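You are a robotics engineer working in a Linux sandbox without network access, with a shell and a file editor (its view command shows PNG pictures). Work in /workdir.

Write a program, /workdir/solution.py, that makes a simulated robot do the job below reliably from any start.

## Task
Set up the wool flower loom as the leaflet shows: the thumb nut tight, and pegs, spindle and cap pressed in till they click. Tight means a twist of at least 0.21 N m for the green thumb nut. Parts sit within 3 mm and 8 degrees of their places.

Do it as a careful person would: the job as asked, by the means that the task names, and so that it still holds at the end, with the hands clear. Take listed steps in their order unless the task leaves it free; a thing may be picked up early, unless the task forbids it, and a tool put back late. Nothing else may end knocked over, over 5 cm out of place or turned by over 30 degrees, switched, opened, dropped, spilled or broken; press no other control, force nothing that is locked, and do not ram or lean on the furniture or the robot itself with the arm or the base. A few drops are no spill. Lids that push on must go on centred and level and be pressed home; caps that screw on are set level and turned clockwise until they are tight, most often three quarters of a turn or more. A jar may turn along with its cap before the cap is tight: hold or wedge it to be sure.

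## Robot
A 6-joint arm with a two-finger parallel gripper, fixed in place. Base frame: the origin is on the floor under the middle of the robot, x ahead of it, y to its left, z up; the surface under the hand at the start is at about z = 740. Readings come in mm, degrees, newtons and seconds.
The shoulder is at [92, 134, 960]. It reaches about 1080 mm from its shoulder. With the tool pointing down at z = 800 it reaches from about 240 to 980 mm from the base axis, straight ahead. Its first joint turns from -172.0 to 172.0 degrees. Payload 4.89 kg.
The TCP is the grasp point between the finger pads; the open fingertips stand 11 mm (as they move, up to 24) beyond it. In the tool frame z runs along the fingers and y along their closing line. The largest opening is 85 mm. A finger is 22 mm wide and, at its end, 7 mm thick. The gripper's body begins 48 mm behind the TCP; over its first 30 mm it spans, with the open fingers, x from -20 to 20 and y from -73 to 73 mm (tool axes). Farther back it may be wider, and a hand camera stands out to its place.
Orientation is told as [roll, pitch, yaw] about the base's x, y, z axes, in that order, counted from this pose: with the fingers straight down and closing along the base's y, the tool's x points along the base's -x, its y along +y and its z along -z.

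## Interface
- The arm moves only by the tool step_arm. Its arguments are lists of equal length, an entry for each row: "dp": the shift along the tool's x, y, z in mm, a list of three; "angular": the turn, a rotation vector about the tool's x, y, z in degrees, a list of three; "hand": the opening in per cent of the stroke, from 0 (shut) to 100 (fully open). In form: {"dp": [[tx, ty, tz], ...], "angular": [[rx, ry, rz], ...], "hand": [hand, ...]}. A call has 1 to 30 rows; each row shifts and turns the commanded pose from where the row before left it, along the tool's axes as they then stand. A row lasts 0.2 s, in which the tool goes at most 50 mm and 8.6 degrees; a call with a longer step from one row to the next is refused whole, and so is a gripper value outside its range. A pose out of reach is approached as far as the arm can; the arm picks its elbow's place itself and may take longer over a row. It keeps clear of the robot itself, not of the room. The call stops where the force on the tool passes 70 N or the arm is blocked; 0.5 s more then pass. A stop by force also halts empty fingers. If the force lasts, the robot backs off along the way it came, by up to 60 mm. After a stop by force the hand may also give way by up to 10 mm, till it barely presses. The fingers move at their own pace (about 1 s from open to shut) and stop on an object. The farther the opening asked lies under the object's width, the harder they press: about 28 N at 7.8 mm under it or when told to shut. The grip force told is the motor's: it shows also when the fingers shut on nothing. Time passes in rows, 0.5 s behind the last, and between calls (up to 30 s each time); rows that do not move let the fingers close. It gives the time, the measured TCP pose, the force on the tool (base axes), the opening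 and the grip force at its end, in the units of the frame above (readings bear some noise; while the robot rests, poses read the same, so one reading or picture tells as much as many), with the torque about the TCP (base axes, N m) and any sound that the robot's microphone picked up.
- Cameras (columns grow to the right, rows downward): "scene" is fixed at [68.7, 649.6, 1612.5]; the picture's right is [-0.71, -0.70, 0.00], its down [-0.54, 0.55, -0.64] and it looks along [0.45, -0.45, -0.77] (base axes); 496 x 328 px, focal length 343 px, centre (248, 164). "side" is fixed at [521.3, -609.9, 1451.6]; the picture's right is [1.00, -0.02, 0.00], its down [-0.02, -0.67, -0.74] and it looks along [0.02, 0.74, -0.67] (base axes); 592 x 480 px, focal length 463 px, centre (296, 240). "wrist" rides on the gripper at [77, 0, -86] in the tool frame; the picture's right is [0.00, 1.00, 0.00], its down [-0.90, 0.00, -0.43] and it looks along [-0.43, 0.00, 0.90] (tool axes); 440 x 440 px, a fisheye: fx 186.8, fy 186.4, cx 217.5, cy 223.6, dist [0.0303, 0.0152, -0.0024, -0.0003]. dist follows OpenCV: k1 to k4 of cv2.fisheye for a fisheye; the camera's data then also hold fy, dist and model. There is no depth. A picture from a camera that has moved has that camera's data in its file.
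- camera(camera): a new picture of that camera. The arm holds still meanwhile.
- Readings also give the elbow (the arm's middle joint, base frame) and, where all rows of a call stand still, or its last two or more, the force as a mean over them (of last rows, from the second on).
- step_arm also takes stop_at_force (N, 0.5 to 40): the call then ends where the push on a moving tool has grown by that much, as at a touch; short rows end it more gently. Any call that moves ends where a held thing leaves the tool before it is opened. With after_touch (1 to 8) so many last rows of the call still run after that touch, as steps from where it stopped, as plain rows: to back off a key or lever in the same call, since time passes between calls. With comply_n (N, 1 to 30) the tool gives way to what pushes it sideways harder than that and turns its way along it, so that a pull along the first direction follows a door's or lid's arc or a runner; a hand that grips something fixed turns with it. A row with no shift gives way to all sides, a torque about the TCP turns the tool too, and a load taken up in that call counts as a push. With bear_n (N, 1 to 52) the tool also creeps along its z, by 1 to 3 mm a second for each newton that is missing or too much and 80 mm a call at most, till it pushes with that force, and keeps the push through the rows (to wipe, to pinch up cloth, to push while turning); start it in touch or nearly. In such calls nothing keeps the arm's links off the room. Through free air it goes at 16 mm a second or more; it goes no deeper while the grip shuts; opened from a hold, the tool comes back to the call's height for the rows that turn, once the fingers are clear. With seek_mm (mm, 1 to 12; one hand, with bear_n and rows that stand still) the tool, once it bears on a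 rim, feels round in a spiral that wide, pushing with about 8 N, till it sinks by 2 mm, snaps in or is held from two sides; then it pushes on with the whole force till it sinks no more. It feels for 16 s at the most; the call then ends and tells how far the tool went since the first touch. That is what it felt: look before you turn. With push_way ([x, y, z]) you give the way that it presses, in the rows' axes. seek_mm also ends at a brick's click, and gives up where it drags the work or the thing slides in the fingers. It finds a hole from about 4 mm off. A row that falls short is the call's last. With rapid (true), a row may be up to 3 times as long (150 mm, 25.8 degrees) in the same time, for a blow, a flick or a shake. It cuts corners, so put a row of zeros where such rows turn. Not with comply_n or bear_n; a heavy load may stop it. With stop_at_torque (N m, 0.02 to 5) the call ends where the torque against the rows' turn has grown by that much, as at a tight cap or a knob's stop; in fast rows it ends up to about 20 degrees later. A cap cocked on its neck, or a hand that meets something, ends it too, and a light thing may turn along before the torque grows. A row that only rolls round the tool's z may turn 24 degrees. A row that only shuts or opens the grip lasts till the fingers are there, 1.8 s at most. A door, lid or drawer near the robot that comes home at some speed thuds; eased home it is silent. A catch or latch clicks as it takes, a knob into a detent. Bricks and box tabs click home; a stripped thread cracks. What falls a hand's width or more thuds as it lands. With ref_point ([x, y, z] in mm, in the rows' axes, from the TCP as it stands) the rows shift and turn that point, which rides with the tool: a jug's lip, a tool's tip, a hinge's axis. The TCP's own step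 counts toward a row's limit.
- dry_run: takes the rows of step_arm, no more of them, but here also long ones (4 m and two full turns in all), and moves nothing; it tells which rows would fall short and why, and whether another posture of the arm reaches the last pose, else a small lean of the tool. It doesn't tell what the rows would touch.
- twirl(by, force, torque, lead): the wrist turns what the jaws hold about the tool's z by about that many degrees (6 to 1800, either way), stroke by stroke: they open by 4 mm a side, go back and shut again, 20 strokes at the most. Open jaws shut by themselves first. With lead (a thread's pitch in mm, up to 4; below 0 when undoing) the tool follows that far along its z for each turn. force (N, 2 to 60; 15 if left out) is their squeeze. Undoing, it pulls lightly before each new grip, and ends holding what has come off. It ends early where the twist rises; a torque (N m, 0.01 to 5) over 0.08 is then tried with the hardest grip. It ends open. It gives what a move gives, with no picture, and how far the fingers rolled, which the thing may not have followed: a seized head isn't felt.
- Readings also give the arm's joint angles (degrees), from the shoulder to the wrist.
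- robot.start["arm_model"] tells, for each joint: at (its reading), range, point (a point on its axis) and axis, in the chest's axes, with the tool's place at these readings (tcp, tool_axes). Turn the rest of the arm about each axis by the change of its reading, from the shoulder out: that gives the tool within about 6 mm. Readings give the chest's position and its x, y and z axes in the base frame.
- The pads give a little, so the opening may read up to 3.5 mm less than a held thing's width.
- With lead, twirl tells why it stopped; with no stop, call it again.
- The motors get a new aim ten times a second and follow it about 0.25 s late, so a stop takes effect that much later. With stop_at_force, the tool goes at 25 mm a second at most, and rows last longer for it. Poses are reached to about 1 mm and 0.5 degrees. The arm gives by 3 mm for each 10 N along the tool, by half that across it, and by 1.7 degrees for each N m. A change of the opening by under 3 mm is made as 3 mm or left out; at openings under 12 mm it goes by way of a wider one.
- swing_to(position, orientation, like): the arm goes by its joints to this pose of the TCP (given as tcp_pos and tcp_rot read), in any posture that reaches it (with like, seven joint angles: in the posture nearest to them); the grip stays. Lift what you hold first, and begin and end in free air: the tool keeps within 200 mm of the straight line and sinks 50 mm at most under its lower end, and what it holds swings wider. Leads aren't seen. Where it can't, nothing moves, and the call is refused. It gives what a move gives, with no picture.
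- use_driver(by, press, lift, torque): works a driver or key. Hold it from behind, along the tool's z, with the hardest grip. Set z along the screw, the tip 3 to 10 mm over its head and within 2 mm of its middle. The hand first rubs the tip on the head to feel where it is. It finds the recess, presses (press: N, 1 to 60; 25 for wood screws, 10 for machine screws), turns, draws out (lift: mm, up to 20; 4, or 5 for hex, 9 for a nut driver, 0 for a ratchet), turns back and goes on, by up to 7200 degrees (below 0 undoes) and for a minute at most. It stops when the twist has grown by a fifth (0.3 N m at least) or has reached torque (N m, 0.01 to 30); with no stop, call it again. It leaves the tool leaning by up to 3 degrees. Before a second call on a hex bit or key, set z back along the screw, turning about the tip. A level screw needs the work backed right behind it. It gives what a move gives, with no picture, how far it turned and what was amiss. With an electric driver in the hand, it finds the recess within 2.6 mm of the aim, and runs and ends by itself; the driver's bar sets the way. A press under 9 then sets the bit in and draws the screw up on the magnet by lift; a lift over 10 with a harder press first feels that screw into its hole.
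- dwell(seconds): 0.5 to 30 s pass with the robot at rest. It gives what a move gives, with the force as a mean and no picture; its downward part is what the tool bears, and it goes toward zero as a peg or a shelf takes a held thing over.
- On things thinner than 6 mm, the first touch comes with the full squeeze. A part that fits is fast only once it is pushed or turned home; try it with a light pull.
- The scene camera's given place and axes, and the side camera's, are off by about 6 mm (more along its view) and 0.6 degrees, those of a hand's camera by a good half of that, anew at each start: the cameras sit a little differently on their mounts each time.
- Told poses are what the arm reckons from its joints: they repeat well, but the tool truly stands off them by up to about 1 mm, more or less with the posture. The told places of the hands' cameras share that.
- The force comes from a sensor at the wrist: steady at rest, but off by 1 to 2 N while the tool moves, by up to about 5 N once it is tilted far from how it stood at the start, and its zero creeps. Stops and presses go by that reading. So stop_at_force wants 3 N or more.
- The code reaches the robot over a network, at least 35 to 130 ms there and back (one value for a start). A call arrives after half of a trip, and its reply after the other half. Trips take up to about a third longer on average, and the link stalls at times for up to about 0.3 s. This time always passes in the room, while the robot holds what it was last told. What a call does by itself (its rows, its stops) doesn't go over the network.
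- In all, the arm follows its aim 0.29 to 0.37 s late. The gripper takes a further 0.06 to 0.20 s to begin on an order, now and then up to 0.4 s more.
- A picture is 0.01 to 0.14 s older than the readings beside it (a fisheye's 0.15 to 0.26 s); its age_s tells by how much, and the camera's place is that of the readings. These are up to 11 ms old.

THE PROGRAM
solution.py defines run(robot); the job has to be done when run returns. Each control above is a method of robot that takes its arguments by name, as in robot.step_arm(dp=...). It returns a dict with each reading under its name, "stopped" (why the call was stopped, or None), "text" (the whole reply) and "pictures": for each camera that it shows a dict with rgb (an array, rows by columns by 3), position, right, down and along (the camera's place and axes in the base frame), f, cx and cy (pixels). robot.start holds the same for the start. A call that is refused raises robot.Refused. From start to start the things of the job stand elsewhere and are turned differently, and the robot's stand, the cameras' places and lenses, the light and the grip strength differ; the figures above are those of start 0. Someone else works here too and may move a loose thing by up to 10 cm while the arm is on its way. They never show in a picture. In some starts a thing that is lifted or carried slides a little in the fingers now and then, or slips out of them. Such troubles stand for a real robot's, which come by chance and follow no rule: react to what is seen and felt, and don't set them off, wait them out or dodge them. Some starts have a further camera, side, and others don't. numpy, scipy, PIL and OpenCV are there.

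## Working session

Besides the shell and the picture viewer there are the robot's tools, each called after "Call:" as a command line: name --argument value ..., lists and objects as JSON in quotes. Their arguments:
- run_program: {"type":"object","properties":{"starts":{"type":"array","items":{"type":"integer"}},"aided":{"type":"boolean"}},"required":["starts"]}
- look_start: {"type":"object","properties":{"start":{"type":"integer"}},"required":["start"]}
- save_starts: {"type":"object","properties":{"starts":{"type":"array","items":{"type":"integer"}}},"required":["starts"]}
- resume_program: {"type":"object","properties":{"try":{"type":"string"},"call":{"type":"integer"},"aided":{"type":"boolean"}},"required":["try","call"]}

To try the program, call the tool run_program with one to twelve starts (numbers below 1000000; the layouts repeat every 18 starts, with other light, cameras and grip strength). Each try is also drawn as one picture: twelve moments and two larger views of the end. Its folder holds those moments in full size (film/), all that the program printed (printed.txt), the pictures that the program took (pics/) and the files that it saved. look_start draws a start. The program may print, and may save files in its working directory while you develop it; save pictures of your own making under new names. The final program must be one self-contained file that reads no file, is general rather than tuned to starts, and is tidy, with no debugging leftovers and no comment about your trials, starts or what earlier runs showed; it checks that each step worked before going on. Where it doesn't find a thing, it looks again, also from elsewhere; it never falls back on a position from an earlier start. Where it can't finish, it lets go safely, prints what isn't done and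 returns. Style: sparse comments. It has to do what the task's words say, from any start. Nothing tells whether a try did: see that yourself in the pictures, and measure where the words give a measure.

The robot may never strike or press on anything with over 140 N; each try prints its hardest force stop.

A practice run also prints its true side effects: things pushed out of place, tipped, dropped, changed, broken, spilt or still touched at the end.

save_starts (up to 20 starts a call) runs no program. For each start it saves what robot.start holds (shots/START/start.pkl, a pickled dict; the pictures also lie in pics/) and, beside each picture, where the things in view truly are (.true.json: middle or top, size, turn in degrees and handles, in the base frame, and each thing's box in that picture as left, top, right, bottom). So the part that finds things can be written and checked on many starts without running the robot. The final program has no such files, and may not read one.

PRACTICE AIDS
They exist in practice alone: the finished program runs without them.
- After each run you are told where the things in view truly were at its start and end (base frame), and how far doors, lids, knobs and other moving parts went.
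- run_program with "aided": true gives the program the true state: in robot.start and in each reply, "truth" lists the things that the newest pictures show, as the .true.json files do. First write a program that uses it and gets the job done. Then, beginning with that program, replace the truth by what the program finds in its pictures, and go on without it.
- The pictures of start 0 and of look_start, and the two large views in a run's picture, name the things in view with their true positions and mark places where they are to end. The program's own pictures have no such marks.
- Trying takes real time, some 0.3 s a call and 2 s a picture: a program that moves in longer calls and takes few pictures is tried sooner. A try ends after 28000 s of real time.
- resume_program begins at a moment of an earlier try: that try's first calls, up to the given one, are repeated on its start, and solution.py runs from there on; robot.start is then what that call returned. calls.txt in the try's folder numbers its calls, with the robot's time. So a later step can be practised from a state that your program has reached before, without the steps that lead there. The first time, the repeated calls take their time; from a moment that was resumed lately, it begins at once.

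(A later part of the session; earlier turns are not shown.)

```bash
cd /workdir; cat src/f_eye.py src/f_find.py
```

```text
SURVEY_HEIGHT = 215
WRIST_SKIN = np.vstack([skin(piece, 12) for piece in WRIST_PIECES])


@lru_cache(maxsize=None)
def hand_skin(opening):
    return (np.vstack([skin(piece, 3) for piece in finger_pieces(opening)]),
            np.vstack([skin(piece, 6) for piece in body_pieces(opening)]))


class Worker:
    """Getting about the table and looking at it."""

    def __init__(self, robot):
        self.robot = robot
        self.arm = Arm(robot)
        self.room = Room()
        self.mount = np.zeros(6)
        self.table_colour = None
        self.load = np.zeros((0, 3))

    def snap(self):
        picture = self.robot.camera(camera='wrist')['pictures']['wrist']
        return View(picture, self.mount, self.arm.pose, self.arm.opening, self.table_colour)

    def fits(self, pose, opening, relief, margin, air=0.0, strain=0.0):
        """Whether the arm reaches the pose with the fingers margin away from things, and all of it air above them."""
        spare, wrist = self.arm.kin.solve(pose)
        if spare < -strain:
            return False
        fingers, body = hand_skin(round(opening))
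        wide = max(margin, 4)
        return (relief.gap(pose.world(fingers), margin, air > 0) > max(air, 1)
                and relief.gap(pose.world(body), wide) > max(air, 3)
                and relief.gap(pose.world(WRIST_SKIN), wide + 4) > max(air, 6)
                and relief.gap(wrist, 50) > 60)

    def open_way(self, stations, relief, air):
        opening = max(self.arm.opening, self.arm.hand * 0.85) if not len(self.load) else self.arm.opening
        for a, b in zip(stations, stations[1:]):
            count = int(max(np.linalg.norm(b.p - a.p) / 15, abs(b.yaw - a.yaw) / 6, abs(b.lean - a.lean) / 6)) + 1
            for i in range(count + 1):
                pose = a.towards(b, i / count)
                if not self.fits(pose, opening, relief, 12, air, 4) or relief.gap(pose.world(self.load), 12) < air:
                    return False
        return True

    def plan(self, here, goal, relief, air):
        """The lowest free way across, or None."""
        middle = here.towards(goal, 0.5)
        radius = np.hypot(*middle.p[:2])
        inner = Pose(middle.p * np.clip(radius, 560, 780) / radius, middle.yaw)
        ways = [[here, goal], [here, inner, goal], [here, Pose(inner.p, here.yaw), Pose(inner.p, goal.yaw), goal]]
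        for z in np.arange(min(here.p[2], goal.p[2]), max(here.p[2], goal.p[2], self.room.table + 330) + 12, 12):
            for way in ways:
                way = [s.lifted(max(z, s.p[2]) if s is here or s is goal else z) for s in way]
                if self.open_way(way, relief, air):
                    return way
        return None

    def travel(self, goal, air=15, extra=()):
        """Goes up, across and down to the goal."""
        arm, room = self.arm, self.room
        here, goal = arm.aim, arm.kin.unwound(goal)
        way = apart(here.p, goal.p) > 40 and self.plan(here, goal, room.relief(extra=[*extra, *room.roaming()]), air)
        way = way or self.plan(here, goal, room.relief(extra=extra), air)
        if not way:
            raise Failed('no free way for the arm')
        step, turn_step = (25, 6) if len(self.load) else (45, 8)
        if not arm.move(way[0], *way, way[-1], goal, step=step, turn_step=turn_step, settle=2):
            raise Failed('the arm was stopped on its way: %s' % arm.stopped)

    def vantage(self, point, height, yaw=None):
        """A free pose with the camera above the point, or as nearly so as the arm reaches."""
        relief, out = self.room.relief(), bearing(point)
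        wish = self.arm.aim.yaw if yaw is None else yaw
        for back, lean, rise in ((0, 0, 0), (0, 0, 30), (0, 20, 20), (50, 20, 20), (100, 25, 20), (160, 30, 30), (0, 0, 120)):
            yaws = sorted(out + np.arange(-150, 151, 30), key=lambda a: abs(a - wish)) if lean == 0 else [out]
            for a in yaws:
                eye = at_height(point, self.room.table + height + rise) - back * heading(out)
                pose = self.arm.kin.unwound(pose_with(CAMERA, eye, a, lean))
                if self.fits(pose, 85, relief, 12, 16) and self.arm.kin.solve(pose.shifted(50 * UP))[0] > 0:
                    return pose
        raise Failed('no place to look from')

    def survey(self, again):
        """Looks over the whole table; each repeat looks from other places."""
        dx, dy, yaw = [(0, 0, -90), (-110, 110, 90), (60, -70, -90), (-60, 40, 0)][again % 4]
        places = [np.array([640.0 + dx, y + dy]) for y in range(-260, 621, 220)]
        self.arm.set_opening(85)
        views = []
        for place in places if self.arm.p[1] < 200 else places[::-1]:
            place *= min(1.0, 900 / np.hypot(*place))
            self.travel(Pose(at_height(place, self.room.table + SURVEY_HEIGHT), yaw), air=40)
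            views.append(self.snap())
        if self.table_colour is None:
            self.table_colour = np.median([v.table_colour for v in views], 0)
        self.room.read_survey(views)
        return views

    def calibrate(self):
        """Finds how the camera truly sits on the hand, and the boards' exact poses, from their holes."""
        room = self.room
        names = ['base'] + ['block'] * (room.block is not None)
        aim = on_board(room.base, (-10, -100))
        out = self.arm.kin.pan(Pose(aim, 0))
        views = []
        self.arm.set_opening(0)
        for yaw, lean, height in ((0, 25, 180), (0, -30, 160), (90, 25, 180), (150, 0, 175), (60, 0, 175),
                                  (-30, 0, 175), (-120, 0, 175), (-90, 25, 180), (-90, -30, 160)):
            eye = aim + height * UP - height * np.tan(np.radians(lean + (8 if lean else 0))) * heading(out + yaw)
            for rise in range(0, 100, 15):
                pose = pose_with(CAMERA, eye + rise * UP, out + yaw, lean)
                if self.fits(pose, 85, room.relief(), 12, 16):
                    self.travel(pose)
                    views.append(self.snap())
                    break
        self.adjust(views, names)

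    def adjust(self, views, names):
        room = self.room
        x = np.concatenate([self.mount, [0]] + [getattr(room, name)[[0, 1, 3]] for name in names])

        def poses(x):
            return [np.array([a, b, getattr(room, name)[2] + x[6], yaw]) for name, (a, b, yaw) in zip(names, x[7:].reshape(-1, 3))]

        def misfit(x):
            for view in views:
                view.place(x[:6])
            boards = poses(x)
            errors = [(view.project(on_board(boards[k], xy)) - pixel) / 0.25 for view, k, xy, pixel in marks]
            return np.concatenate(errors + [x[:7] / [4, 4, 4, 0.5, 0.5, 0.5, 1.5], (x[7:] - first) / 30])

        first = x[7:].copy()
        for search in (13, 4):
            marks = [(view, k, xy, view.project(spot)) for view in views for k, pose in enumerate(poses(x))
                     for xy, spot in holes_seen(view, names[k], pose, search)]
            if sum(k == 0 for _, k, _, _ in marks) < 8:
                raise Failed("the base's holes are not found")
            x = least_squares(misfit, x, loss='soft_l1').x
            misfit(x)
        self.mount = x[:6]
        for name, pose in zip(names, poses(x)):
            getattr(room, name)[[0, 1, 3]] = pose[[0, 1, 3]]




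class Finder(Worker):
    """Finding the loose parts."""

    surveys, view, doubted, fallen = 0, None, None, frozenset()

    def look_round(self):
        self.surveys += 1
        return self.survey(self.surveys - 1)

    def look(self, point, height=150, yaw=None):
        self.arm.set_opening(85)
        self.travel(self.vantage(point, height, yaw))
        view = self.snap()
        if not self.room.track_block(view):
            log('BLOCK moved room')
            self.look_round()
            self.travel(self.vantage(point, height, yaw))
            view = self.snap()
        self.room.read_clutter(view, 0.85)
        self.view = view
        return view

    def locate(self, kind, near=None):
        """A loose part of this kind, seen from close above."""
        room = self.room
        for again in range(5):
            if again == 2:
                self.fallen |= {kind}
            tried = []
            for _ in range(6):
                if kind in CLUTTER:
                    places = room.spots(kind)
                else:
                    places = [room.big[kind].foot] if kind in room.big else []
                if kind in self.fallen:
                    places += [spot_of_holes(room.base)] + ([] if room.block is None else [room.block[:3]])
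                places = [p for p in ([] if near is None else [near]) + places if all(apart(p, q) > 20 for q in tried)]
                if not places:
                    break
                place = at_height(places[0], room.table)
                view = self.look(place, 230 if kind in self.fallen else 150 if kind in CLUTTER else 190)
                part = self.inspect(view, kind, place) if kind in self.fallen else self.find(view, kind, place)
                if part is None:
                    tried.append(places[0])
                    continue
                near = part.at(part.length / 2)
                room.add(part)
                if apart(near, place) < 25 or kind in self.fallen:
                    return part
            self.look_round()
            near = None
        raise Failed('the %s is not found' % kind)

    def find(self, view, kind, near):
        for search in (22, 110):
            if kind == 'disc':
                part = find_disc(view, near, search)
            elif kind == 'guide':
                part = self.find_guide(view, near, search)
            else:
                part = self.find_round(view, kind, near, search)
            if part is not None:
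                return part
        return None

    def find_round(self, view, kind, near, search, besides=()):
        """The part of this kind whose outline fits best within search of near, or None."""
        room, floor = self.room, self.room.floor(near)
        others = room.look_alikes(kind) + list(besides)

        def sight(middle, half, step):
            patch = Patch(view, at_height(middle, floor + (50 if kind == 'bobbin' else CLUTTER[kind][0])), half, step)
            return patch, patch.take(part_share(view, kind)), patch.clear * (grow(patch.draw(others), 1 / step) == 0)

        def part(x, y, yaw=0.0):
            return lying(kind, x, y, yaw, floor) if kind in LYING else Part(kind, [x, y, floor])

        def shape(*values):
            return part(*values).shape()

        patch, seen, weight = sight(near, search + 55, 1.0)
        allowed = np.linalg.norm(patch.points[..., :2] - near[:2], axis=-1) <= search
        score, *x = best_match(patch, shape, range(0, 360, 10) if kind in LYING else [0], seen, weight, allowed)
        if score < 0.1:
            log('not found', kind, score, near, search)
            return None
        x, floor = x if kind in LYING else x[:2], room.floor(x)
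        x, agrees = fit_outline([sight(x, PROFILE[kind][-1][0] / 2 + 22, 0.5)], shape, x, (0.5, 0.5, 1.0)[:len(x)])
        log('found', kind, score, x, agrees, floor)
        return part(*x) if agrees > 0.52 else None

    def find_guide(self, view, near, search):
        """The guide, standing in the peg block."""
        def shape(x, y, yaw):
            return guide_shape(np.array([x, y, self.room.table + GUIDE_IN_BLOCK]), UP, heading(yaw))

        def sight(middle, half, step):
            patch = Patch(view, at_height(middle, self.room.table + 62), half, step)
            return patch, patch.share('blue'), patch.clear

        patch, seen, weight = sight(near, search + 40, 1.0)
        allowed = np.linalg.norm(patch.points[..., :2] - near[:2], axis=-1) <= search
        score, *x = best_match(patch, shape, range(0, 180, 10), seen, weight, allowed)
        if score < 0.1:
            return None
        (x, y, yaw), agrees = fit_outline([sight(x, 35, 0.4)], shape, x, (0.4, 0.4, 1.0))
        log('found guide', score, x, y, yaw, agrees, self.room.guide_yaw())
        return Part('guide', [x, y, self.room.table + GUIDE_IN_BLOCK], UP, heading(yaw)) if agrees > 0.6 else None

    def blob(self, view, kind, near):
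        """Where the nearest thing of a fallen part's colour shows, or None."""
        patch = Patch(view, at_height(near, self.room.floor(near) + 10), 170, 1.0)
        mask = (patch.take(fallen_share(view, kind, self.room.boards())) > 0.5) & (patch.clear > 0.9)
        mask &= grow(patch.draw(self.room.look_alikes(kind, ['boards'])), 3) == 0
        mask = cv2.morphologyEx(mask.astype(np.uint8), cv2.MORPH_OPEN, disk(2))
        _, _, stats, middles = cv2.connectedComponentsWithStats(mask)
        large = stats[:, cv2.CC_STAT_AREA] > (300 if kind in ('spindle', 'bobbin') else 110)
        return min((patch.point(m[::-1]) for m in middles[1:][large[1:]]), key=lambda spot: apart(spot, near), default=None)

    def look_aslant(self, kind, spot, side):
        height, yaw = max(150, 115 + Part(kind, spot).length), bearing(spot) + side
        return self.look(spot - 0.63 * height * heading(yaw), self.room.floor(spot) - self.room.table + height, yaw)

    def inspect(self, view, kind, near):
        """A fallen part near a place, however it has come to lie; or None."""
        room = self.room
        if kind == 'disc':
            axes = [UP] + [unit(UP + 0.4 * heading(a)) for a in range(0, 360, 60)]
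            discs = (find_disc(view, near + z * UP, 110, axis, 12) for axis in axes for z in range(0, 76, 15))
            return next(filter(None, discs), None)
        if self.blob(view, kind, near) is None:
            view = self.look_aslant(kind, near, 0)
        spot = self.blob(view, kind, near)
        if spot is None:
            return None
        ray = view.eye + np.outer((room.table + np.arange(4, 90, 2) - view.eye[2]) / (spot - view.eye)[2], spot - view.eye)
        views = [view] + [self.look_aslant(kind, spot, side) for side in (-115, 0, 115)]
        shares = [fallen_share(v, kind, room.boards()) for v in views]
        filled = [[Patch(v, p, 12, 2, None).take(share).mean() for p in ray] for v, share in zip(views, shares)]
        middle = ray[np.argmax(blur(np.sum(filled, 0, dtype=np.float32), 2))]
        ground, sights = room.relief([Part(kind, spot)], clutter=False), []
        for v, share in zip(views, shares):
            patch = Patch(v, middle, Part(kind, middle).length / 2 + 32, 0.8, None)
            hidden = np.any([ground.under(p, 0) + room.table > p[..., 2] + 2
                             for p in (patch.points + s * unit(v.eye - patch.points) for s in range(24, 90, 6))], 0)
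            weight = patch.clear * ~hidden * (grow(patch.draw(room.look_alikes(kind, ['boards'])), 2) == 0)
            sights.append((Wool(patch, room.boards()) if kind == 'bobbin' else patch, silhouette(patch, share, weight), weight.astype(np.float32)))
        part, fit = fit_pose(sights, kind, middle, ground)
        log('inspected', part, fit, middle)
        return self.settled(part) if fit > 0.4 else None

    def settled(self, part):
        """The part, put exactly into its normal rest if it is nearly so."""
        if part.kind in ('nut', 'bobbin') and part.slope() < 0:
            part = part.flipped()
        middle, lowest = part.at(part.length / 2), part.surface()[:, 2].min()
        floor = self.room.floor(middle)
        floor = floor if abs(lowest - floor) < 5 else max(lowest, self.room.table)
        if part.kind in LYING and abs(part.slope() - LYING[part.kind][0]) < 8 and floor != lowest:
            return lying(part.kind, *middle[:2], bearing(part.axis), floor)
        if part.kind not in LYING and part.slope() > 78:
            return Part(part.kind, at_height(middle, floor), UP, unit(at_height(part.across, 0)))
        return part.moved(min(floor - lowest, 1.5) * UP)

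    def still_there(self, view, part):
        """A quick check; it is not heeded twice running for a part that was found again where it had been."""
        if part.kind == 'disc':
            seen = fit_rings(view, part, [5, 5, 0.5, 0.1, 0.1, 5])
            log('still', seen and seen.foot - part.foot)
            there = seen is not None and apart(seen.foot, part.foot) < 3
        else:
            off, score = offset_of(view, part, self.room.boards())
            log('still', part.kind, off, score)
            there = score > -0.55 and np.linalg.norm(off) < 4.5
        there = there or self.doubted is not None and apart(self.doubted, part.at(part.length / 2)) < 2
        self.doubted = None if there else part.at(part.length / 2)
        return there
```

```bash
cd /workdir; cat src/g_hand.py
```

```text
# Upright parts: their width where they are gripped, and how far above their foot the fingertips go.
UPRIGHT_GRIP = {'disc': (34, 16.5), 'nut': (30, 3), 'cap': (26, 2.5), 'bobbin': (48, 28), 'guide': (10, 44),
                'yellow': (16, 28), 'orange': (16, 44), 'spindle': (10, 60)}
# Where a tumbled part can be held across its axis: from, to, and its width there.
WAIST = {'yellow': (14, 26, 12), 'orange': (14, 42, 12), 'spindle': (30, 70, 10), 'disc': (22, 28, 34), 'nut': (7, 13, 30),
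         'cap': (6, 13, 26), 'bobbin': (24, 36, 48), 'guide': (24, 40, 10)}
SLANT = 50  # between the fingers and a peg that is taken to be set upright


def tumbled(part):
    if part.kind in LYING:
        return abs(part.slope() - LYING[part.kind][0]) > 0.01
    return part.slope() < 85


def upright_lean(held):
    """The lean of the hand at which a held part stands upright."""
    return float(np.degrees(np.arctan2(-held.axis[0], -held.axis[2])))


class Grip:
    """Where the fingers shut; with touch, they first feel for the surface under the part."""

    def __init__(self, pose, opening, width, touch=False):
        self.pose, self.opening, self.width, self.touch = pose, opening, width, touch


class Handler(Finder):
    """Taking and setting down single parts."""

    held = grip = left = None
    failed = ()

    def holding(self):
        return self.held.in_room(self.arm.pose)

    def hold(self, part):
        self.held = None if part is None else part.in_tool(self.arm.pose)
        self.load = np.zeros((0, 3)) if part is None else np.vstack(self.held.shape() + [self.held.foot])

    def upright_pose(self, foot, yaw, held=None):
        """The pose in which the held part stands upright with its lower end at foot."""
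        held = held or self.held
        return self.arm.kin.unwound(pose_with(held.foot, foot, yaw, upright_lean(held)))

    def can_take(self, grip, relief, margin):
        if any(apart(grip.pose.p, pose.p) < 5 and abs(grip.pose.R[:, 1] @ pose.R[:, 1]) > 0.92 for pose in self.failed):
            return False
        return self.fits(grip.pose.shifted(UP * grip.touch), grip.opening, relief, margin) \
            and self.arm.kin.solve(grip.pose.shifted(90 * UP))[0] > 0

    def upright_grips(self, part, relief):
        width, height = UPRIGHT_GRIP[part.kind]
        out = bearing(part.foot)
        if part.kind == 'guide':
            yaws = sorted(bearing(part.across) + np.array([-90, 90]), key=lambda a: abs(wrap(a - out)))
        else:
            yaws = out + np.array(sorted(range(-180, 180, 15), key=abs))
        for lean in sorted(range(-56, 41, 8), key=lambda a: abs(a - 1)):
            tips = part.at(height + 7 + 11 * np.sin(np.radians(abs(lean))) - 7 * (1 - np.cos(np.radians(lean))))
            for play in (8, 5, 3, 2):
                for yaw in yaws:
                    pose = self.arm.kin.unwound(pose_with([0, 0, tip_reach(width) - 7], tips, yaw, lean))
                    grip = Grip(pose, width + 2 * play, width)
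                    if self.can_take(grip, relief, min(play, 5)):
                        yield grip

    def slant_grips(self, part, relief, plays=(6, 4, 2.5)):
        """From the head's side and short of the head, so that the part can be turned upright."""
        width = 10 if part.kind == 'spindle' else 12
        along = 44 if part.kind == 'spindle' else min(part.length - 8 - 11.6 / np.tan(np.radians(SLANT)), 32)
        corner = at_height(part.at(along), self.room.table + 1)
        pose = pose_with([11, 0, tip_reach(width)], corner, bearing(-part.axis), 90 - SLANT - LYING[part.kind][0])
        for play in plays:
            grip = Grip(self.arm.kin.unwound(pose), width + 2 * play + 1, width, True)
            if self.can_take(grip, relief, play):
                yield grip

    def shifting_grips(self, part, relief):
        """From straight above, across the part or over its ends: only good for moving it to a clear place."""
        points = part.surface()
        floor, yaw, middle = points[:, 2].min(), bearing(part.axis), part.length / 2
        spots = sorted(np.arange(16, part.length, 4), key=lambda s: abs(s - middle))
        ways = [(part.at(s), 0, 1.5) for s in spots + [12, 8]]
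        if part.kind == 'spindle':
            ways += [(part.at(14.5) + k * part.across, 90, 20.5) for k in (0, 4, -4)]
        else:
            ways += [(part.at(middle) + k * part.across, 90 + skew, 1.5) for skew in (0, 5, -5, 10, -10, 15, -15)
                     for k in (0, 2, -2, 4, -4, 6, -6, 8, -8) if abs(k) + middle * np.sin(np.radians(abs(skew))) < 11.5]
        ways += [(part.at(s), skew, 1.5) for skew in (12, -12, 24, -24) for s in spots
                 if relief.gap(part.moved(0, turn(UP, skew), s).surface(), 1, False) > 0]
        for play, (point, skew, height) in product((6, 4, 2.5, 1.5), ways):
            frame = turn(UP, yaw + skew)
            local = (points - point) @ frame
            between = local[(np.abs(local[:, 0]) < 11 + play) & (points[:, 2] > floor + height - 1), 1]
            width = np.ptp(between)
            tcp = at_height(point + frame[:, 1] * (between.min() + width / 2), floor + height + tip_reach(width))
            for half in (0, 180) if width + 2 * play < 85 else ():
                grip = Grip(self.arm.kin.unwound(Pose(tcp, yaw + skew + half)), width + 2 * play, width, height < 5)
                if self.can_take(grip, relief, play):
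                    yield grip

    def righting_grips(self, part, relief, halfway=True):
        """(grip, lean to set it down at) for bringing a tumbled part to its normal rest, or else onto its side."""
        first, last, width = WAIST[part.kind]
        points, fingers = part.surface(), hand_skin(width)[0]
        side = 90 - LYING[part.kind][0] if part.kind in LYING else 90
        rests = [(side, -side)] if part.kind in LYING else [(0, 180) if part.kind in ('nut', 'bobbin') else (0,), (90, -90)]
        yaws = bearing(part.axis) + np.array([0, 180]) if abs(part.slope()) < 78 else bearing(part.foot) + np.arange(0, 360, 30)
        spots = list(product((10, 7, 4, 2.5), (0, 4, -4, 8, -8), sorted(np.linspace(first, last, 5), key=lambda s: abs(2 * s - first - last))))
        for rest, play, lean, yaw in product(rests[:1 + halfway], (6, 3), sorted(range(-60, 46, 5), key=abs), yaws):
            upright = upright_lean(part.in_tool(Pose(part.foot, yaw, lean)))
            down = min((wrap(upright + change) for change in rest), key=abs)
            if not -60 < down < 46 or max(abs(down), abs(lean)) > 5 + abs(down - lean) * 0.7 and play > 3:
                continue
            for deep, x, along in spots:
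                pose = self.arm.kin.unwound(pose_with([x, 0, tip_reach(width) - deep], part.at(along), yaw, lean))
                local, vertical = pose.local(points), tool_axes(0, down)[2]
                between = local[(np.abs(local[:, 0]) < 12.5) & (local[:, 2] < tip_reach(width) + 1)]
                spare = pose.world(fingers)[:, 2].min() - points[:, 2].min()
                grip = Grip(pose, width + 2 * play, width, spare < 2 and points[:, 2].min() < self.room.floor(pose.p) + 1)
                if spare > 0.3 and np.abs(between[:, 1]).max() < width / 2 + 1.5 and between[:, 2].min() > -44 \
                        and (fingers @ vertical).min() > (local @ vertical).min() - 1.5 and self.can_take(grip, relief, play):
                    yield grip, down
                    break

    def descend(self, part, pose, opening):
        """Goes down beside a part till just above the pose; returns from what height."""
        arm, relief = self.arm, self.room.relief(extra=part.shape())
        height = next((h for h in range(10, 200, 4) if self.fits(pose.shifted(h * UP), opening, relief, 12, 7)), None)
        if height is None:
            raise Failed('no room above the %s' % part.kind)
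        arm.set_opening(opening)
        self.travel(pose.shifted(height * UP), 6, part.shape())
        if not self.still_there(self.snap(), part):
            raise Missed('the %s has been moved' % part.kind)
        if arm.probe(pose.p + 3 * UP - arm.aim.p, 6, 3):
            raise Missed('the hand met something on its way down to the %s' % part.kind)
        return height

    def take(self, part, grip):
        arm, goal = self.arm, grip.pose
        height = self.descend(part, goal, grip.opening)
        if grip.touch:
            arm.settle(goal.shifted(3 * UP))
            if not arm.probe(-14 * UP, 4):
                raise Missed('nothing is felt under the %s' % part.kind)
            log('touch', arm.p - goal.p)
            goal = goal.lifted(arm.p[2] + 0.8 + tip_reach(grip.width) - tip_reach(grip.opening))
        arm.settle(goal)
        arm.fingers(0)
        log('gripped', part.kind, grip.width, arm.opening, arm.squeeze, arm.p - grip.pose.p)
        if arm.opening < 3:
            raise Missed('the fingers shut on nothing')
        closing = arm.pose.R[:, 1]
        self.hold(part.moved(closing * (closing @ (arm.p - grip.pose.p))))
        self.grip = Grip(arm.pose, grip.opening, arm.opening)
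        self.room.remove(part)
        if not arm.move(arm.aim.shifted(height * UP), step=8, settle=2) or arm.opening < 3:
            raise Failed('the %s was lost in lifting' % part.kind)

    def let_go(self, opening):
        """Opens the fingers and rises till they are above the part."""
        arm = self.arm
        top = arm.pose.world(self.load)[:, 2].max()
        arm.fingers(opening)
        self.hold(None)
        self.rise(top + 12 - arm.pose.world(hand_skin(0)[0])[:, 2].min())

    def rise(self, height):
        self.arm.move(self.arm.aim.shifted(height * UP), step=12, settle=1)

    def clear_places(self, near, radius):
        """Places on the table with that much room round them, the nearest first."""
        room = self.room
        free = ndimage.distance_transform_edt(room.top & (room.relief().grown[0] == 0))[::20, ::20] > radius
        places = np.argwhere(free) * 20 + GRID_ORIGIN
        reach = np.linalg.norm(places, axis=1)
        places = places[(reach > 520) & (reach < 850) & (places[:, 0] > 400)]
        return places[np.argsort(np.linalg.norm(places - near[:2], axis=1))]

    def put_down(self, lean=None, away=None):
        """Lays the held part down where it can be taken well, by default as it was taken; returns where."""
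        arm, room, held = self.arm, self.room, self.held
        relief, kind = room.relief(), held.kind
        radius = np.linalg.norm(self.load - held.at(held.length / 2), axis=1).max() + 25
        places = [p for p in self.clear_places(arm.p, radius) if away is None or apart(p, away) > 150]
        for place, change in product(places[:150], sorted(range(-180, 180, 30), key=abs)):
            pose = Pose([0, 0, 0], self.grip.pose.yaw + change, self.grip.pose.lean if lean is None else lean)
            lowest = min(pose.world(np.vstack([self.load, hand_skin(round(arm.opening))[0]]))[:, 2])
            middle = held.in_room(pose).at(held.length / 2)
            pose = arm.kin.unwound(pose.shifted(at_height(place - middle[:2], room.table - lowest)))
            if not self.can_take(Grip(pose, self.grip.opening + 8, 0, True), relief, 6):
                continue
            part = self.settled(held.in_room(pose))
            if kind in LYING and not any(self.slant_grips(lying(kind, *place, bearing(part.axis), room.table), relief, [9])):
                continue
            if kind not in LYING and abs(part.slope()) < 20 and not any(self.righting_grips(part, relief, False)):
                continue
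            self.travel(pose.shifted(18 * UP), air=10)
            arm.probe(-28 * UP, 4)
            self.let_go(min(85, self.grip.opening + 8))
            room.add(part)
            return at_height(place, room.table)
        raise Failed('no clear place on the table')

    def moving_grip(self, part, relief):
        return next(self.upright_grips(part, relief) if part.slope() > 60 else self.shifting_grips(part, relief), None)

    def choose_grip(self, part, usable):
        """(grip, whether the part can be fitted from it, the lean to set it down at otherwise)."""
        relief = self.room.relief([part])
        if tumbled(part):
            grip, lean = next(self.righting_grips(part, relief), (None, None))
            return grip or self.moving_grip(part, relief), False, lean
        if part.kind not in LYING:
            grips = self.upright_grips(part, relief)
        else:
            grips = self.slant_grips(part, relief) if part.foot[2] < self.room.table + 16 else []
        grip = next((grip for grip in grips if usable(part, grip)), None)
        return grip or self.moving_grip(part, relief), grip is not None, None

    def fetch(self, kind, usable):
        """Takes a part so that it can be set upright, moving it to a clear place first where need be."""
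        near, self.left, self.failed, pushes = self.left, None, (), 0
        for _ in range(14):
            part = self.locate(kind, near)
            near = part.at(part.length / 2)
            grip, fitting, lean = self.choose_grip(part, usable)
            log('fetch', part, fitting, lean, grip and (grip.pose.yaw - bearing(part.axis), grip.pose.lean, grip.opening, grip.width))
            try:
                if grip:
                    self.take(part, grip)
                    if abs(self.arm.opening - grip.width) > 3 and fitting:
                        self.fallen |= {kind}
                    elif fitting:
                        return
                    near = self.put_down(lean)
                elif not self.move_neighbour(part):
                    pushes += 1
                    near = self.sweep(part, pushes // 3)
            except Missed as why:
                log('MISSED', why)
                if grip and self.doubted is None:
                    self.failed += (grip.pose,)
                self.withdraw()
        raise Failed('the %s could not be taken' % kind)

    def move_neighbour(self, part):
        """Sets aside a loose part that keeps the fingers from this one; False if there is none."""
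        room, middle = self.room, at_height(part.at(part.length / 2), self.room.table)
        others = [self.find_round(self.view, kind, middle, 65, part.shape()) for kind in CLUTTER]
        for other in filter(None, others + [room.big.get('bobbin')] * (part.kind != 'bobbin')):
            if self.moving_grip(part, room.relief([part, other])):
                other = self.locate('bobbin') if other.kind == 'bobbin' else other
                grip = self.moving_grip(other, room.relief([other], part.shape()))
                log('neighbour room', other, grip is not None)
                if grip:
                    self.take(other, grip)
                    self.put_down(away=middle)
                    return True
        return False

    def sweeps(self, part):
        """(cost, first pose, last pose) for pushing a part into the open with the shut fingers."""
        room, points = self.room, part.surface()
        middle, floor = points.mean(0), points[:, 2].min()
        everything, others = room.relief(), room.relief([part])
        solid = room.relief([part], clutter=False)
        core = part.at(np.linspace(0.15, 0.85, 8)[:, None] * part.length)
        sides = [pose[3] + a for pose in (room.base, room.block) if pose is not None for a in range(0, 360, 90)]
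        for yaw in sides + list(range(15, 360, 30)):
            way, across = heading(yaw), heading(yaw + 90)
            for length in range(10, 280, 10):
                free = solid.gap(core + length * way, 2) > 0
                if not free or length >= 30 and solid.gap(core + length * way, 32) > 0:
                    break
            end = middle + length * way
            if not free or not 420 < np.hypot(*end[:2]) < 920 or not room.top[tuple(cells_of(end + 50 * way))]:
                continue
            crowd = sum(others.gap(core + k * way, 12) < 0 for k in range(0, length + 30, 10))
            rear = at_height(middle, floor + 2 + tip_reach(0)) - (np.max((middle - points) @ way) + 13) * way
            for back, side, half in product(range(5, 90, 5), (0, 3, -3, 6, -6, 9, -9), (90, -90)):
                first = self.arm.kin.unwound(Pose(rear - back * way + side * across, yaw + half))
                last = first.shifted((back + length) * way)
                if self.fits(first, 0, everything, 3) and self.arm.kin.solve(first.shifted(60 * UP))[0] > 0 \
                        and all(self.fits(first.towards(last, s), 0, solid, 3) for s in np.linspace(1, 0, 12)):
                    yield back + length + 8 * crowd, first, last
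                    break

    def sweep(self, part, choice):
        """Pushes a hemmed-in part into the open; returns about where it is then."""
        arm, sweeps = self.arm, sorted(self.sweeps(part), key=lambda sweep: sweep[0])
        if not sweeps:
            raise Failed('there is no room for the fingers at the %s' % part.kind)
        _, first, last = sweeps[choice % len(sweeps)]
        log('sweep room', first, last, len(sweeps))
        self.descend(part, first, 0)
        arm.settle(first)
        arm.probe(last.p - first.p, 6, 4)
        log('swept room', arm.p - last.p, arm.force)
        way = unit(last.p - first.p)
        arm.move(arm.aim.shifted(-3 * way), step=3)
        self.rise(35)
        return arm.p + (13 + part.length / 2) * way

    def withdraw(self):
        """Opens empty fingers a little and rises."""
        arm = self.arm
        arm.resync()
        arm.fingers(max(arm.opening, 20))
        self.hold(None)
        self.rise(40)

    def lose(self, part):
        """Notes that a part may have fallen about there."""
        self.left = part.at(part.length / 2)
        self.fallen |= {part.kind}

    def recover(self):
        """Gets the hand empty after a failed step."""
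        arm = self.arm
        arm.resync()
        if self.held is not None:
            arm.fingers(0)
            if arm.opening > 3:
                self.rise(15)
                self.left = self.put_down()
                return
            self.lose(self.holding())
        self.withdraw()

    def retire(self):
        """Takes the hand away; what it still holds is first set down on whatever is below."""
        self.arm.resync()
        if self.held is not None:
            self.arm.probe((self.room.table - self.arm.p[2]) * UP, 4, 4)
            self.let_go(self.arm.opening + 15)
        self.rise(80)
```

```bash
cd /workdir; cat src/h_job.py src/i_run.py src/d_arm.py
```

```text
PIN_DEPTH, SPINDLE_DEPTH, CAP_DEPTH, GUIDE_DEPTH = 11, 11.5, 9.5, 14
ATTEMPTS = 5
NUT_PITCH, NUT_TORQUE = 1.25, 0.3


class Job(Handler):
    """The steps of the leaflet."""

    standing = None

    def prepare(self):
        arm, room = self.arm, self.room
        room.base = None
        views = self.look_round()
        if room.base is None:
            raise Failed('the base is not found')
        self.calibrate()
        spot = on_board(room.base, (-20, -20))
        self.travel(Pose(spot + (tip_reach(0) + 15) * UP, bearing(spot)), air=10)
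        if not arm.probe(-28 * UP, 4):
            raise Failed('the base is not felt')
        log('base height', arm.p[2] - tip_reach(0) - room.base[2])
        room.shift_up(arm.p[2] - tip_reach(0) - room.base[2])
        top = on_board(room.base, BOLT, BOLT_HEIGHT - 2)
        seen = colour_spot(self.look(top, 190), 'grey', 'wood', top, 4)
        log('bolt', top, seen)
        if seen is not None:
            room.base[3] += wrap(bearing(seen - spot_of_holes(room.base)) - bearing(top - spot_of_holes(room.base)))
            room.base[:2] += (seen - on_board(room.base, BOLT))[:2]
        for view in views:
            view.place(self.mount)
        room.read_survey(views)

    def ways_in(self, held, mouth, depth, opening, yaws=None):
        """Poses that hold a part upright at the mouth with room for the hand further down, the roomiest first."""
        relief, out = self.room.relief(), bearing(mouth)
        yaws = out + np.array(sorted(range(-180, 180, 10), key=abs)) if yaws is None else yaws
        for margin in (12, 7, 4, 2):
            poses = [self.upright_pose(mouth, yaw, held) for yaw in yaws]
            spare = [min(self.arm.kin.solve(pose.shifted(z * UP))[0] for z in (-depth, 50)) for pose in poses]
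            for i in np.argsort(-np.minimum(spare, 12), kind='stable'):
                if spare[i] > 0 and self.fits(poses[i].shifted(-depth * UP), opening, relief, margin):
                    yield poses[i]

    def bring(self, kind, mouth, depth, yaws=lambda held: None):
        """Fetches a part and holds it just above the mouth."""
        def way(held, opening):
            return next(self.ways_in(held, mouth, depth, opening, yaws(held)), None)

        self.fetch(kind, lambda part, grip: way(part.in_tool(grip.pose), grip.width + 10) is not None)
        pose = way(self.held, self.grip.width + 10)
        if pose is None:
            raise Failed('no way in for the %s' % kind)
        self.travel(pose.shifted(14 * UP), air=12)
        if kind == 'disc':
            seen = fit_rings(self.snap(), self.holding(), [3, 3, 3, 2, 2, 3])
            log('in hand', self.holding(), seen)
            if seen is None:
                raise Failed('the disc has slid in the fingers')
            self.hold(seen)
            pose = self.upright_pose(mouth, pose.yaw + wrap(yaws(self.held)[0] - pose.yaw))
        self.arm.settle(self.upright_pose(mouth + 6 * UP, pose.yaw))
        self.arm.heard = ''

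    def sink(self, mouth, depth, least, force=10):
        """Lowers the held part and feels it into its place, till it clicks or is at least so far past the mouth."""
        arm = self.arm

        def push(limit):
            way = depth - (mouth[2] - self.holding().foot[2])
            arm.probe(-(max(way, 0) + 4 + 0.3 * limit) * UP, limit, 1 if way < 20 else 2)
            log('push', limit, mouth - self.holding().foot, arm.heard)
            if arm.opening < 3:
                raise Failed('the %s has slipped out' % self.held.kind)
            return mouth[2] - self.holding().foot[2] > least or 'snap' in arm.heard

        push(5)
        for width in (4, 8, None):
            if push(force):
                return
            if width is None:
                raise Failed('the %s does not go into its place' % self.held.kind)
            arm.follow([arm.aim] * 3, bear_n=8, seek_mm=width, push_way=(-UP @ arm.aim.R).tolist())
            log('seek', mouth - self.holding().foot, arm.reply.get('the tool went since the first touch'), (arm.stopped or '')[:40], arm.heard)
            arm.resync()

    def feel_top(self, part):
        """Touches a standing part with the shut fingertips; returns their pose once it is home."""
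        arm = self.arm
        home = Pose(part.at(part.length + tip_reach(0)), arm.aim.yaw)
        arm.set_opening(0)
        self.travel(home.shifted(18 * UP), air=5)
        arm.settle(arm.aim)
        if not arm.probe(-22 * UP, 4):
            self.standing = None
            self.lose(part)
            raise Failed('the %s has not stayed in its place' % part.kind)
        log('rests', arm.p - home.p)
        return home

    def press(self, part, forces=(20, 26, 32)):
        """Presses a standing part down till it is home; all but the guide click."""
        arm, home = self.arm, self.feel_top(part)
        for force in forces:
            arm.probe(-25 * UP, force)
            log('pressed', arm.p - home.p, arm.heard)
            seated = arm.p[2] < home.p[2] + 2
            if seated and ('snap' in arm.heard or part.kind == 'guide'):
                break
            arm.move(home.lifted(arm.p[2] + 4), step=3, settle=2)
        if not seated:
            raise Failed('the %s does not go home' % part.kind)
        self.rise(20)

    def fit_disc(self):
        room = self.room
        seat = Part('disc', on_board(room.base, BOLT), UP, heading(room.base[3] + INDEX_ANGLE))

        def yaws(held):
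            return [bearing(seat.across) - bearing(held.in_room(self.upright_pose(seat.foot, 0, held)).across)]

        mouth = seat.at(BOLT_HEIGHT)
        self.bring('disc', mouth, BOLT_HEIGHT, yaws)
        self.sink(mouth, BOLT_HEIGHT, BOLT_HEIGHT - 5)
        self.let_go(50)
        room.fitted.append(seat)
        disc = fit_rings(self.look(seat.foot, 190), seat, [3, 3, 5, 2, 2, 3])
        log('disc', disc)
        if disc is None or np.linalg.norm(disc.foot - seat.foot) > 4:
            self.lose(room.fitted.pop())
            raise Failed('the disc is not seated')
        room.fitted[0] = Part('disc', at_height(disc.foot, seat.foot[2]), UP, unit(at_height(disc.across, 0)))

    def fit_nut(self):
        arm, disc = self.arm, self.room.fitted[0]
        if self.standing is None:
            mouth = disc.at(BOLT_HEIGHT)
            self.bring('nut', mouth, 9)
            self.sink(mouth, 9, 6, 8)
            self.let_go(46)
            self.standing = Part('nut', disc.at(38))
        pose = Pose(disc.at(disc.length + 4.5 + tip_reach(30)), arm.kin.pan(Pose(disc.foot, 0)))
        arm.set_opening(46)
        self.travel(pose.shifted(25 * UP), air=3)
        for _ in range(5):
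            arm.settle(pose)
            arm.read(self.robot.twirl(by=720, force=15, torque=NUT_TORQUE, lead=NUT_PITCH))
            arm.resync()
            log('twirl', arm.reply.get('fingers rolled'), arm.stopped, arm.heard)
            if 'rose to the torque' in (arm.stopped or ''):
                break
        else:
            raise Failed('the nut does not get tight')
        self.rise(35)
        nut = Part('nut', disc.at(disc.length))
        if self.feel_top(nut).p[2] < arm.p[2] - 2:
            raise Failed('the nut has stuck above the disc')
        self.rise(20)
        self.done(nut)

    def fit_pressed(self, kind, mouth, depth):
        """A peg, the spindle or the cap."""
        part = Part(kind, mouth - depth * UP)
        if self.standing is None:
            short = kind == 'yellow'  # the fingers would meet the disc before it clicks
            self.bring(kind, mouth, 4 if short else depth)
            self.sink(mouth, 5 if short else depth, 3, 9 if short else 15)
            self.let_go(self.grip.width + 12)
            self.standing = part
        self.press(part)
        self.done(part)

    def fit_peg(self, colour, radius, angle):
        self.fit_pressed(colour, self.room.fitted[0].ring(radius, angle), PIN_DEPTH)

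    def hole(self, place, radius):
        """A hole of the base, seen from above."""
        guess = on_board(self.room.base, place)
        seen = dark_spot(self.look(guess, 190), guess, radius, 5)
        log('hole', guess, seen)
        return guess if seen is None else seen

    def fit_spindle(self):
        self.fit_pressed('spindle', self.hole(SPINDLE_HOLE, 4.4) if self.standing is None else self.standing.at(SPINDLE_DEPTH), SPINDLE_DEPTH)

    def fit_bobbin(self):
        spindle = self.room.fitted[-1]
        mouth, depth = spindle.at(spindle.length), spindle.length - 17.5
        self.bring('bobbin', mouth, depth)
        self.sink(mouth, depth, depth - 10, 6)
        self.let_go(64)
        self.done(Part('bobbin', spindle.at(17.5)))

    def fit_cap(self):
        spindle = self.room.fitted[-2]
        self.fit_pressed('cap', spindle.at(spindle.length), CAP_DEPTH)

    def fit_guide(self):
        along = self.room.base[3] + 90

        def yaws(held):
            return along - bearing(held.in_room(self.upright_pose(mouth, 0, held)).across) + np.array([0, 180])

        if self.standing is None:
            mouth = self.hole(GUIDE_HOLE, 5.8)
            self.bring('guide', mouth, GUIDE_DEPTH, yaws)
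            self.sink(mouth, GUIDE_DEPTH, 4.5)
            self.let_go(26)
            self.standing = Part('guide', mouth - GUIDE_DEPTH * UP, UP, heading(along))
        self.press(self.standing, (8, 14))
        self.done(self.standing)

    def done(self, part):
        self.room.fitted.append(part)
        self.standing = None
        self.fallen -= {part.kind}

    def steps(self):
        pegs = [('a%s peg' % (' yellow' if ring[0] == 'yellow' else 'n orange'), partial(self.fit_peg, *ring))
                for ring in sorted(RINGS, key=lambda ring: ring[0] == 'orange')]
        return [('finding the loom', self.prepare), ('the disc', self.fit_disc), ('the nut', self.fit_nut), *pegs,
                ('the spindle', self.fit_spindle), ('the bobbin', self.fit_bobbin), ('the cap', self.fit_cap),
                ('the guide', self.fit_guide)]

def attempt(job, step):
    """Does a step, starting it anew when it goes wrong; returns the last fault, or None."""
    fault = None
    for _ in range(ATTEMPTS):
        try:
            if fault:
                job.recover()
            return step()
        except (Failed, job.robot.Refused, ValueError, cv2.error) as why:
            fault = str(why)
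            log('FAULT', fault, '' if isinstance(why, Failed) else 'CRASH ' + traceback.format_exc()[-700:])
    return fault


def run(robot):
    job = Job(robot)
    steps = job.steps()
    for number, (_, step) in enumerate(steps):
        fault = attempt(job, step)
        if fault:
            print('Stopped because %s. Not done: %s.' % (fault, ', '.join(name for name, _ in steps[number:])))
            attempt(job, job.recover)
            break
    else:
        print('The loom is set up.')
    job.retire()
class Pose:
    """A place of the TCP with the closing line level."""

    def __init__(self, p, yaw, lean=0.0, R=None):
        self.p, self.yaw, self.lean = np.array(p, float), float(yaw), float(lean)
        self.R = tool_axes(yaw, lean) if R is None else R

    def shifted(self, by):
        return Pose(self.p + by, self.yaw, self.lean)

    def lifted(self, z):
        return Pose(at_height(self.p, z), self.yaw, self.lean)

    def towards(self, other, share):
        return Pose(*(a + share * (b - a) for a, b in ((self.p, other.p), (self.yaw, other.yaw), (self.lean, other.lean))))

    def world(self, local):
        return np.asarray(local, float) @ self.R.T + self.p

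    def local(self, point):
        return (np.asarray(point, float) - self.p) @ self.R


def pose_with(local, point, yaw, lean=0.0):
    """The pose that brings a point of the tool to a point of the room."""
    return Pose(point - tool_axes(yaw, lean) @ local, yaw, lean)


class Kinematics:
    def __init__(self, start):
        model = start['arm_model']
        point, axis = np.array(model['point']), np.array(model['axis'])
        side = axis[1]

        def span(a, b):
            return np.linalg.norm(np.cross(b - a, side))

        self.shoulder = np.array(start['chest position']) + at_height(point[0], point[1][2])
        centre = point[6] - axis[6] * ((point[6] - point[5]) @ axis[6])
        self.offset = (centre - point[0]) @ side
        self.upper, self.fore, self.wrist = span(point[1], point[3]), span(point[3], point[4]), span(point[5], centre)
        self.hand = np.linalg.norm(np.array(model['tcp']) - centre)

    def pan(self, pose):
        w = pose.p - self.hand * pose.R[:, 2] - self.shoulder
        return bearing(w) - np.degrees(np.arcsin(min(1.0, self.offset / np.hypot(w[0], w[1]))))

    def unwound(self, pose):
        """The same pose, its yaw counted so that the last joint stays in its range."""
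        pan = self.pan(pose)
        return Pose(pose.p, pan + wrap(pose.yaw - pan), pose.lean)

    def solve(self, pose):
        """(degrees to spare in the joints, points on the wrist); the first is negative out of reach."""
        pan, z = self.pan(pose), pose.R[:, 2]
        out, side = heading(pan), heading(pan + 90)
        centre = pose.p - self.hand * z
        link = unit(np.cross(side, z) + 1e-9)
        elbow_end = centre + self.wrist * link
        reach = np.hypot((elbow_end - self.shoulder) @ out, elbow_end[2] - self.shoulder[2])
        cosine = (reach ** 2 - self.upper ** 2 - self.fore ** 2) / (2 * self.upper * self.fore)
        elbow = np.degrees(np.arccos(np.clip(cosine, -1, 1)))
        roll = np.degrees(np.arctan2(-link @ pose.R[:, 1], link @ pose.R[:, 0]))
        roll = pan - pose.yaw + wrap(roll - pan + pose.yaw)
        spare = min(elbow - 18, 142 - elbow, 168 - abs(roll), 68 - np.degrees(np.arcsin(min(1.0, abs(z @ side)))))
        return spare, np.array([elbow_end - side * k for k in (-15, 60, 135, 175)] + [centre])


class Arm:
    """Moves the hand and keeps track of the pose that it was last told."""

    def __init__(self, robot):
        self.robot = robot
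        self.kin = Kinematics(robot.start)
        self.hand = 100.0
        self.heard = ''
        self.read(robot.start)
        self.aim = self.pose

    def read(self, reply):
        self.reply = reply
        self.p = np.array(reply['tcp_pos'], float)
        R = Rotation.from_euler('xyz', reply['tcp_rot'], degrees=True).as_matrix() @ tool_axes(0)
        yaw = bearing(R[:, 1]) - 90
        guess = reply['joint angles'][0] - reply['joint angles'][-1]
        lean = np.degrees(np.arctan2(R[:, 2] @ heading(yaw), -R[2, 2]))
        self.pose = Pose(self.p, guess + wrap(yaw - guess), lean, R)
        self.force = np.array(reply['wrist_force'], float)
        self.opening, self.squeeze = reply['opening'], reply['finger_force']
        self.stopped = reply['stopped']
        self.heard += str(reply.get('heard') or '')
        return reply

    def resync(self):
        self.aim = self.pose

    def follow(self, poses, **options):
        """Runs one row for each pose; False if it was stopped on the way."""
        for first in range(0, len(poses), 30):
            p, R, dp, angular = self.aim.p, self.aim.R, [], []
            for pose in poses[first:first + 30]:
                dp.append((R.T @ (pose.p - p)).tolist())
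                angular.append(Rotation.from_matrix(R.T @ pose.R).as_rotvec(degrees=True).tolist())
                p, R = pose.p, pose.R
            begin = self.aim
            self.read(self.robot.step_arm(dp=dp, angular=angular, hand=[self.hand] * len(dp), **options))
            self.aim = pose
            if self.stopped or np.linalg.norm(self.p - pose.p) > 12:
                way = pose.p - begin.p
                share = (self.p - begin.p) @ way / (way @ way + 1e-9)
                self.aim = begin.towards(pose, share)
                if np.linalg.norm(self.aim.p - self.p) > 2.5 or angle_between(self.aim.R, self.pose.R) > 1.5:
                    self.resync()
                return False
        return True

    def move(self, *stations, step=40.0, turn_step=7.5, settle=0, **options):
        poses, here = [], self.aim
        for there in stations:
            size = max(np.linalg.norm(there.p - here.p) / step,
                       np.hypot(there.yaw - here.yaw, there.lean - here.lean) / turn_step)
            count = int(np.ceil(size)) + (1 if size > 2 else 0)
            shares = np.arange(1, count + 1) / max(count, 1)
            if size > 2:
                shares = (np.arange(1, count + 1) - 0.5) / (count - 1)
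                shares[-1] = 1
            poses += [here.towards(there, s) for s in shares]
            here = there
        done = self.follow(poses + [here] * max(settle, 0 if poses else 1), **options)
        if done and settle and not options:
            if np.linalg.norm(self.p - here.p) > 1.6 or angle_between(self.pose.R, here.R) > 1:
                self.resync()
                done = self.follow([here] * 3)
        return done

    def settle(self, goal):
        """Goes to a pose close by, making up for what the joints fall short."""
        self.move(goal, step=5, settle=2)
        error = goal.p - self.p
        if np.linalg.norm(error) > 0.5:
            self.follow([goal.shifted(0.7 * np.clip(error, -1.5, 1.5))] * 2)
        self.aim = self.aim.shifted(0.5 * (self.p - self.aim.p))

    def probe(self, by, force, step=1.0):
        """Moves in a line till the force rises; True at a touch."""
        count = int(np.ceil(np.linalg.norm(by) / step))
        poses = [self.aim.shifted(np.asarray(by) * (i + 1) / count) for i in range(count)]
        return not self.follow(poses, stop_at_force=force)

    def set_opening(self, width):
        self.hand = float(np.clip(width / 0.85, 0, 100))

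    def fingers(self, width):
        self.set_opening(width)
        self.follow([self.aim] * 3)
```

```bash
cd /workdir; cat src/a_geo.py; cat res.sh sm.sh lg.sh rng.sh build.sh final.py; cat dbg.py x3.py
```

```text
"""Sets up the wool flower loom: disc, nut, yellow pegs, orange pegs, spindle, bobbin, cap, guide."""
from functools import lru_cache, partial
from itertools import product

import cv2
import numpy as np
from scipy import ndimage
from scipy.optimize import least_squares
from scipy.spatial.transform import Rotation

UP = np.array([0.0, 0.0, 1.0])


class Failed(Exception):
    """A step could not be done."""


class Missed(Failed):
    """A part was not where the hand went for it."""


def unit(v):
    v = np.asarray(v, float)
    return v / np.linalg.norm(v, axis=-1, keepdims=True)


def turn(axis, degrees):
    return Rotation.from_rotvec(unit(axis) * np.radians(degrees)).as_matrix()


def heading(degrees):
    return np.array([np.cos(np.radians(degrees)), np.sin(np.radians(degrees)), 0.0])


def bearing(v):
    return float(np.degrees(np.arctan2(v[1], v[0])))


def wrap(degrees, period=360.0):
    return (degrees + period / 2) % period - period / 2


def at_height(p, z):
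    return np.array([p[0], p[1], z], float)


def apart(p, q):
    return float(np.hypot(p[0] - q[0], p[1] - q[1]))


def tool_axes(yaw, lean=0.0):
    """Tool axes as columns. The camera is on the side opposite to yaw; lean > 0 lowers that side."""
    return turn(UP, yaw) @ turn([0, 1, 0], -lean) @ np.diag([-1.0, 1.0, -1.0])


def angle_between(R, Q):
    return float(np.degrees(Rotation.from_matrix(R.T @ Q).magnitude()))


#!/bin/bash
# res.sh run state first [last]
cd /workdir; sed '/^def run/,$d' x3.py > x4.py
cat >> x4.py <<F
def run(robot):
    go(restore(Job,Spy(robot),'/workdir/runs/$1/$2.state'),$3,${4:-99})
F
./build.sh dbg.py x4.py; grep "STATE $2 " runs/$1/log.txt
#!/bin/bash
# sm.sh run : anomalies
for d in /workdir/runs/$1*; do echo "== $(basename $d) $(grep -m1 gripped $d/log.txt | cut -d' ' -f6)N"; grep -E "FAULT|MISSED|CRASH|FAILED|seek|caught (False|0)|ALL DONE|room" $d/log.txt | cut -c1-${2:-140}; done
#!/bin/bash
grep -v -E "snap [0-9]|STATE" /workdir/runs/$1*/log.txt | cut -c1-${2:-200}
rng () 
{ 
    ./lg.sh $1 ${4:-120} | awk -v a=$2 -v b=$3 '{n=substr($1,2)+0} n>=a&&n<=b' | grep -v "not found"
}
#!/bin/bash
cd /workdir; cat src/*.py $@ > solution.py; python3 -m py_compile solution.py
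"""dev: builds the clean solution.py from src (drops log lines)."""
import glob,re,subprocess
parts=[open(f).read().strip('\n') for f in sorted(glob.glob('/workdir/src/*.py'))]
s='\n\n\n'.join(parts)+'\n'
s=''.join(l for l in s.splitlines(True) if not l.lstrip().startswith('log('))
open('/workdir/solution.py','w').write(s)
compile(s,'solution.py','exec'); print(len(s.splitlines()),'lines; longest',max(map(len,s.splitlines())))

import pickle, time, traceback, sys
_snap=Worker.snap; _n=[0]; _calls=[0]
def _f(x):
    if isinstance(x,Part): return (x.kind,_f(x.foot),np.round(x.axis,3).tolist(),round(bearing(x.across),1))
    if isinstance(x,tuple): return tuple(_f(v) for v in x)
    if isinstance(x,Pose): return (_f(x.p),round(x.yaw,1),round(x.lean,1))
    return np.round(np.asarray(x,float),2).tolist() if isinstance(x,(np.ndarray,float,np.floating)) else x
def log(*a):
    with open('log.txt','a') as f: print('[%d]'%_calls[0],*[_f(x) for x in a],file=f)
def snap(self):
    v=_snap(self); _n[0]+=1
    pickle.dump(dict(picture=v.picture,tool=(v.tool.p,v.tool.R),opening=v.opening,mount=self.mount,tc=self.table_colour,who=sys._getframe(1).f_code.co_name,held=getattr(self,'held',None) and vars(self.held),table=self.room.table,base=self.room.base,block=self.room.block,call=_calls[0]),open('v%03d.pkl'%_n[0],'wb'))
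    log('snap',_n[0],sys._getframe(1).f_code.co_name)
    return v
Worker.snap=snap
class Spy:
    def __init__(s,robot): s.r=robot; s.start=robot.start; s.Refused=robot.Refused
    def __getattr__(s,name):
        def call(**k):
            rep=getattr(s.r,name)(**k); _calls[0]+=1
            with open('replies.txt','a') as f: print('[%d]'%_calls[0],name,{a:b for a,b in k.items() if a not in('dp','angular','hand')},len(k.get('dp',[])),k.get('hand',[0])[-1],'|',rep['text'].replace('\n',' | ') if name!='camera' else '',file=f)
            return rep
        return call
def _plain(o):
    if isinstance(o,(Part,Pose,Room,Kinematics,Arm,Grip)): return ('@',type(o).__name__,{k:_plain(v) for k,v in vars(o).items() if k not in('robot','reply')})
    if isinstance(o,dict): return {k:_plain(v) for k,v in o.items()}
    if isinstance(o,list): return [_plain(v) for v in o]
    return o
def _rich(o):
    if isinstance(o,tuple) and len(o)==3 and isinstance(o[0],str) and o[0]=='@':
        x=object.__new__(globals()[o[1]]); vars(x).update({k:_rich(v) for k,v in o[2].items()}); return x
    if isinstance(o,dict): return {k:_rich(v) for k,v in o.items()}
    if isinstance(o,list): return [_rich(v) for v in o]
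    return o
def keep(w,name):
    import gzip
    pickle.dump((_calls[0],{k:_plain(v) for k,v in vars(w).items() if k not in('robot','view')}),gzip.open(name+'.state','wb',1)); log('STATE',name,'call',_calls[0])
def restore(cls,robot,path):
    import gzip
    _calls[0],d=pickle.load(gzip.open(path,'rb')); w=object.__new__(cls); vars(w).update({k:_rich(v) for k,v in d.items()})
    w.robot=w.arm.robot=robot; return w
def go(w,first=0,last=99):
    t=time.process_time()
    for i,(name,step) in enumerate(w.steps()):
        if i<first or i>last: continue
        log('=====',i,name)
        try: why=attempt(w,step)
        except Exception as e:
            why=repr(e); log('CRASH',traceback.format_exc()[-900:])
        if why: log('FAILED',why); print(i,name,why); keep(w,'fail'); w.snap(); return
        keep(w,'s%d'%i)
    w.retire(); log('ALL DONE cpu',time.process_time()-t)
def run(robot):
    go(Job(Spy(robot)))
```

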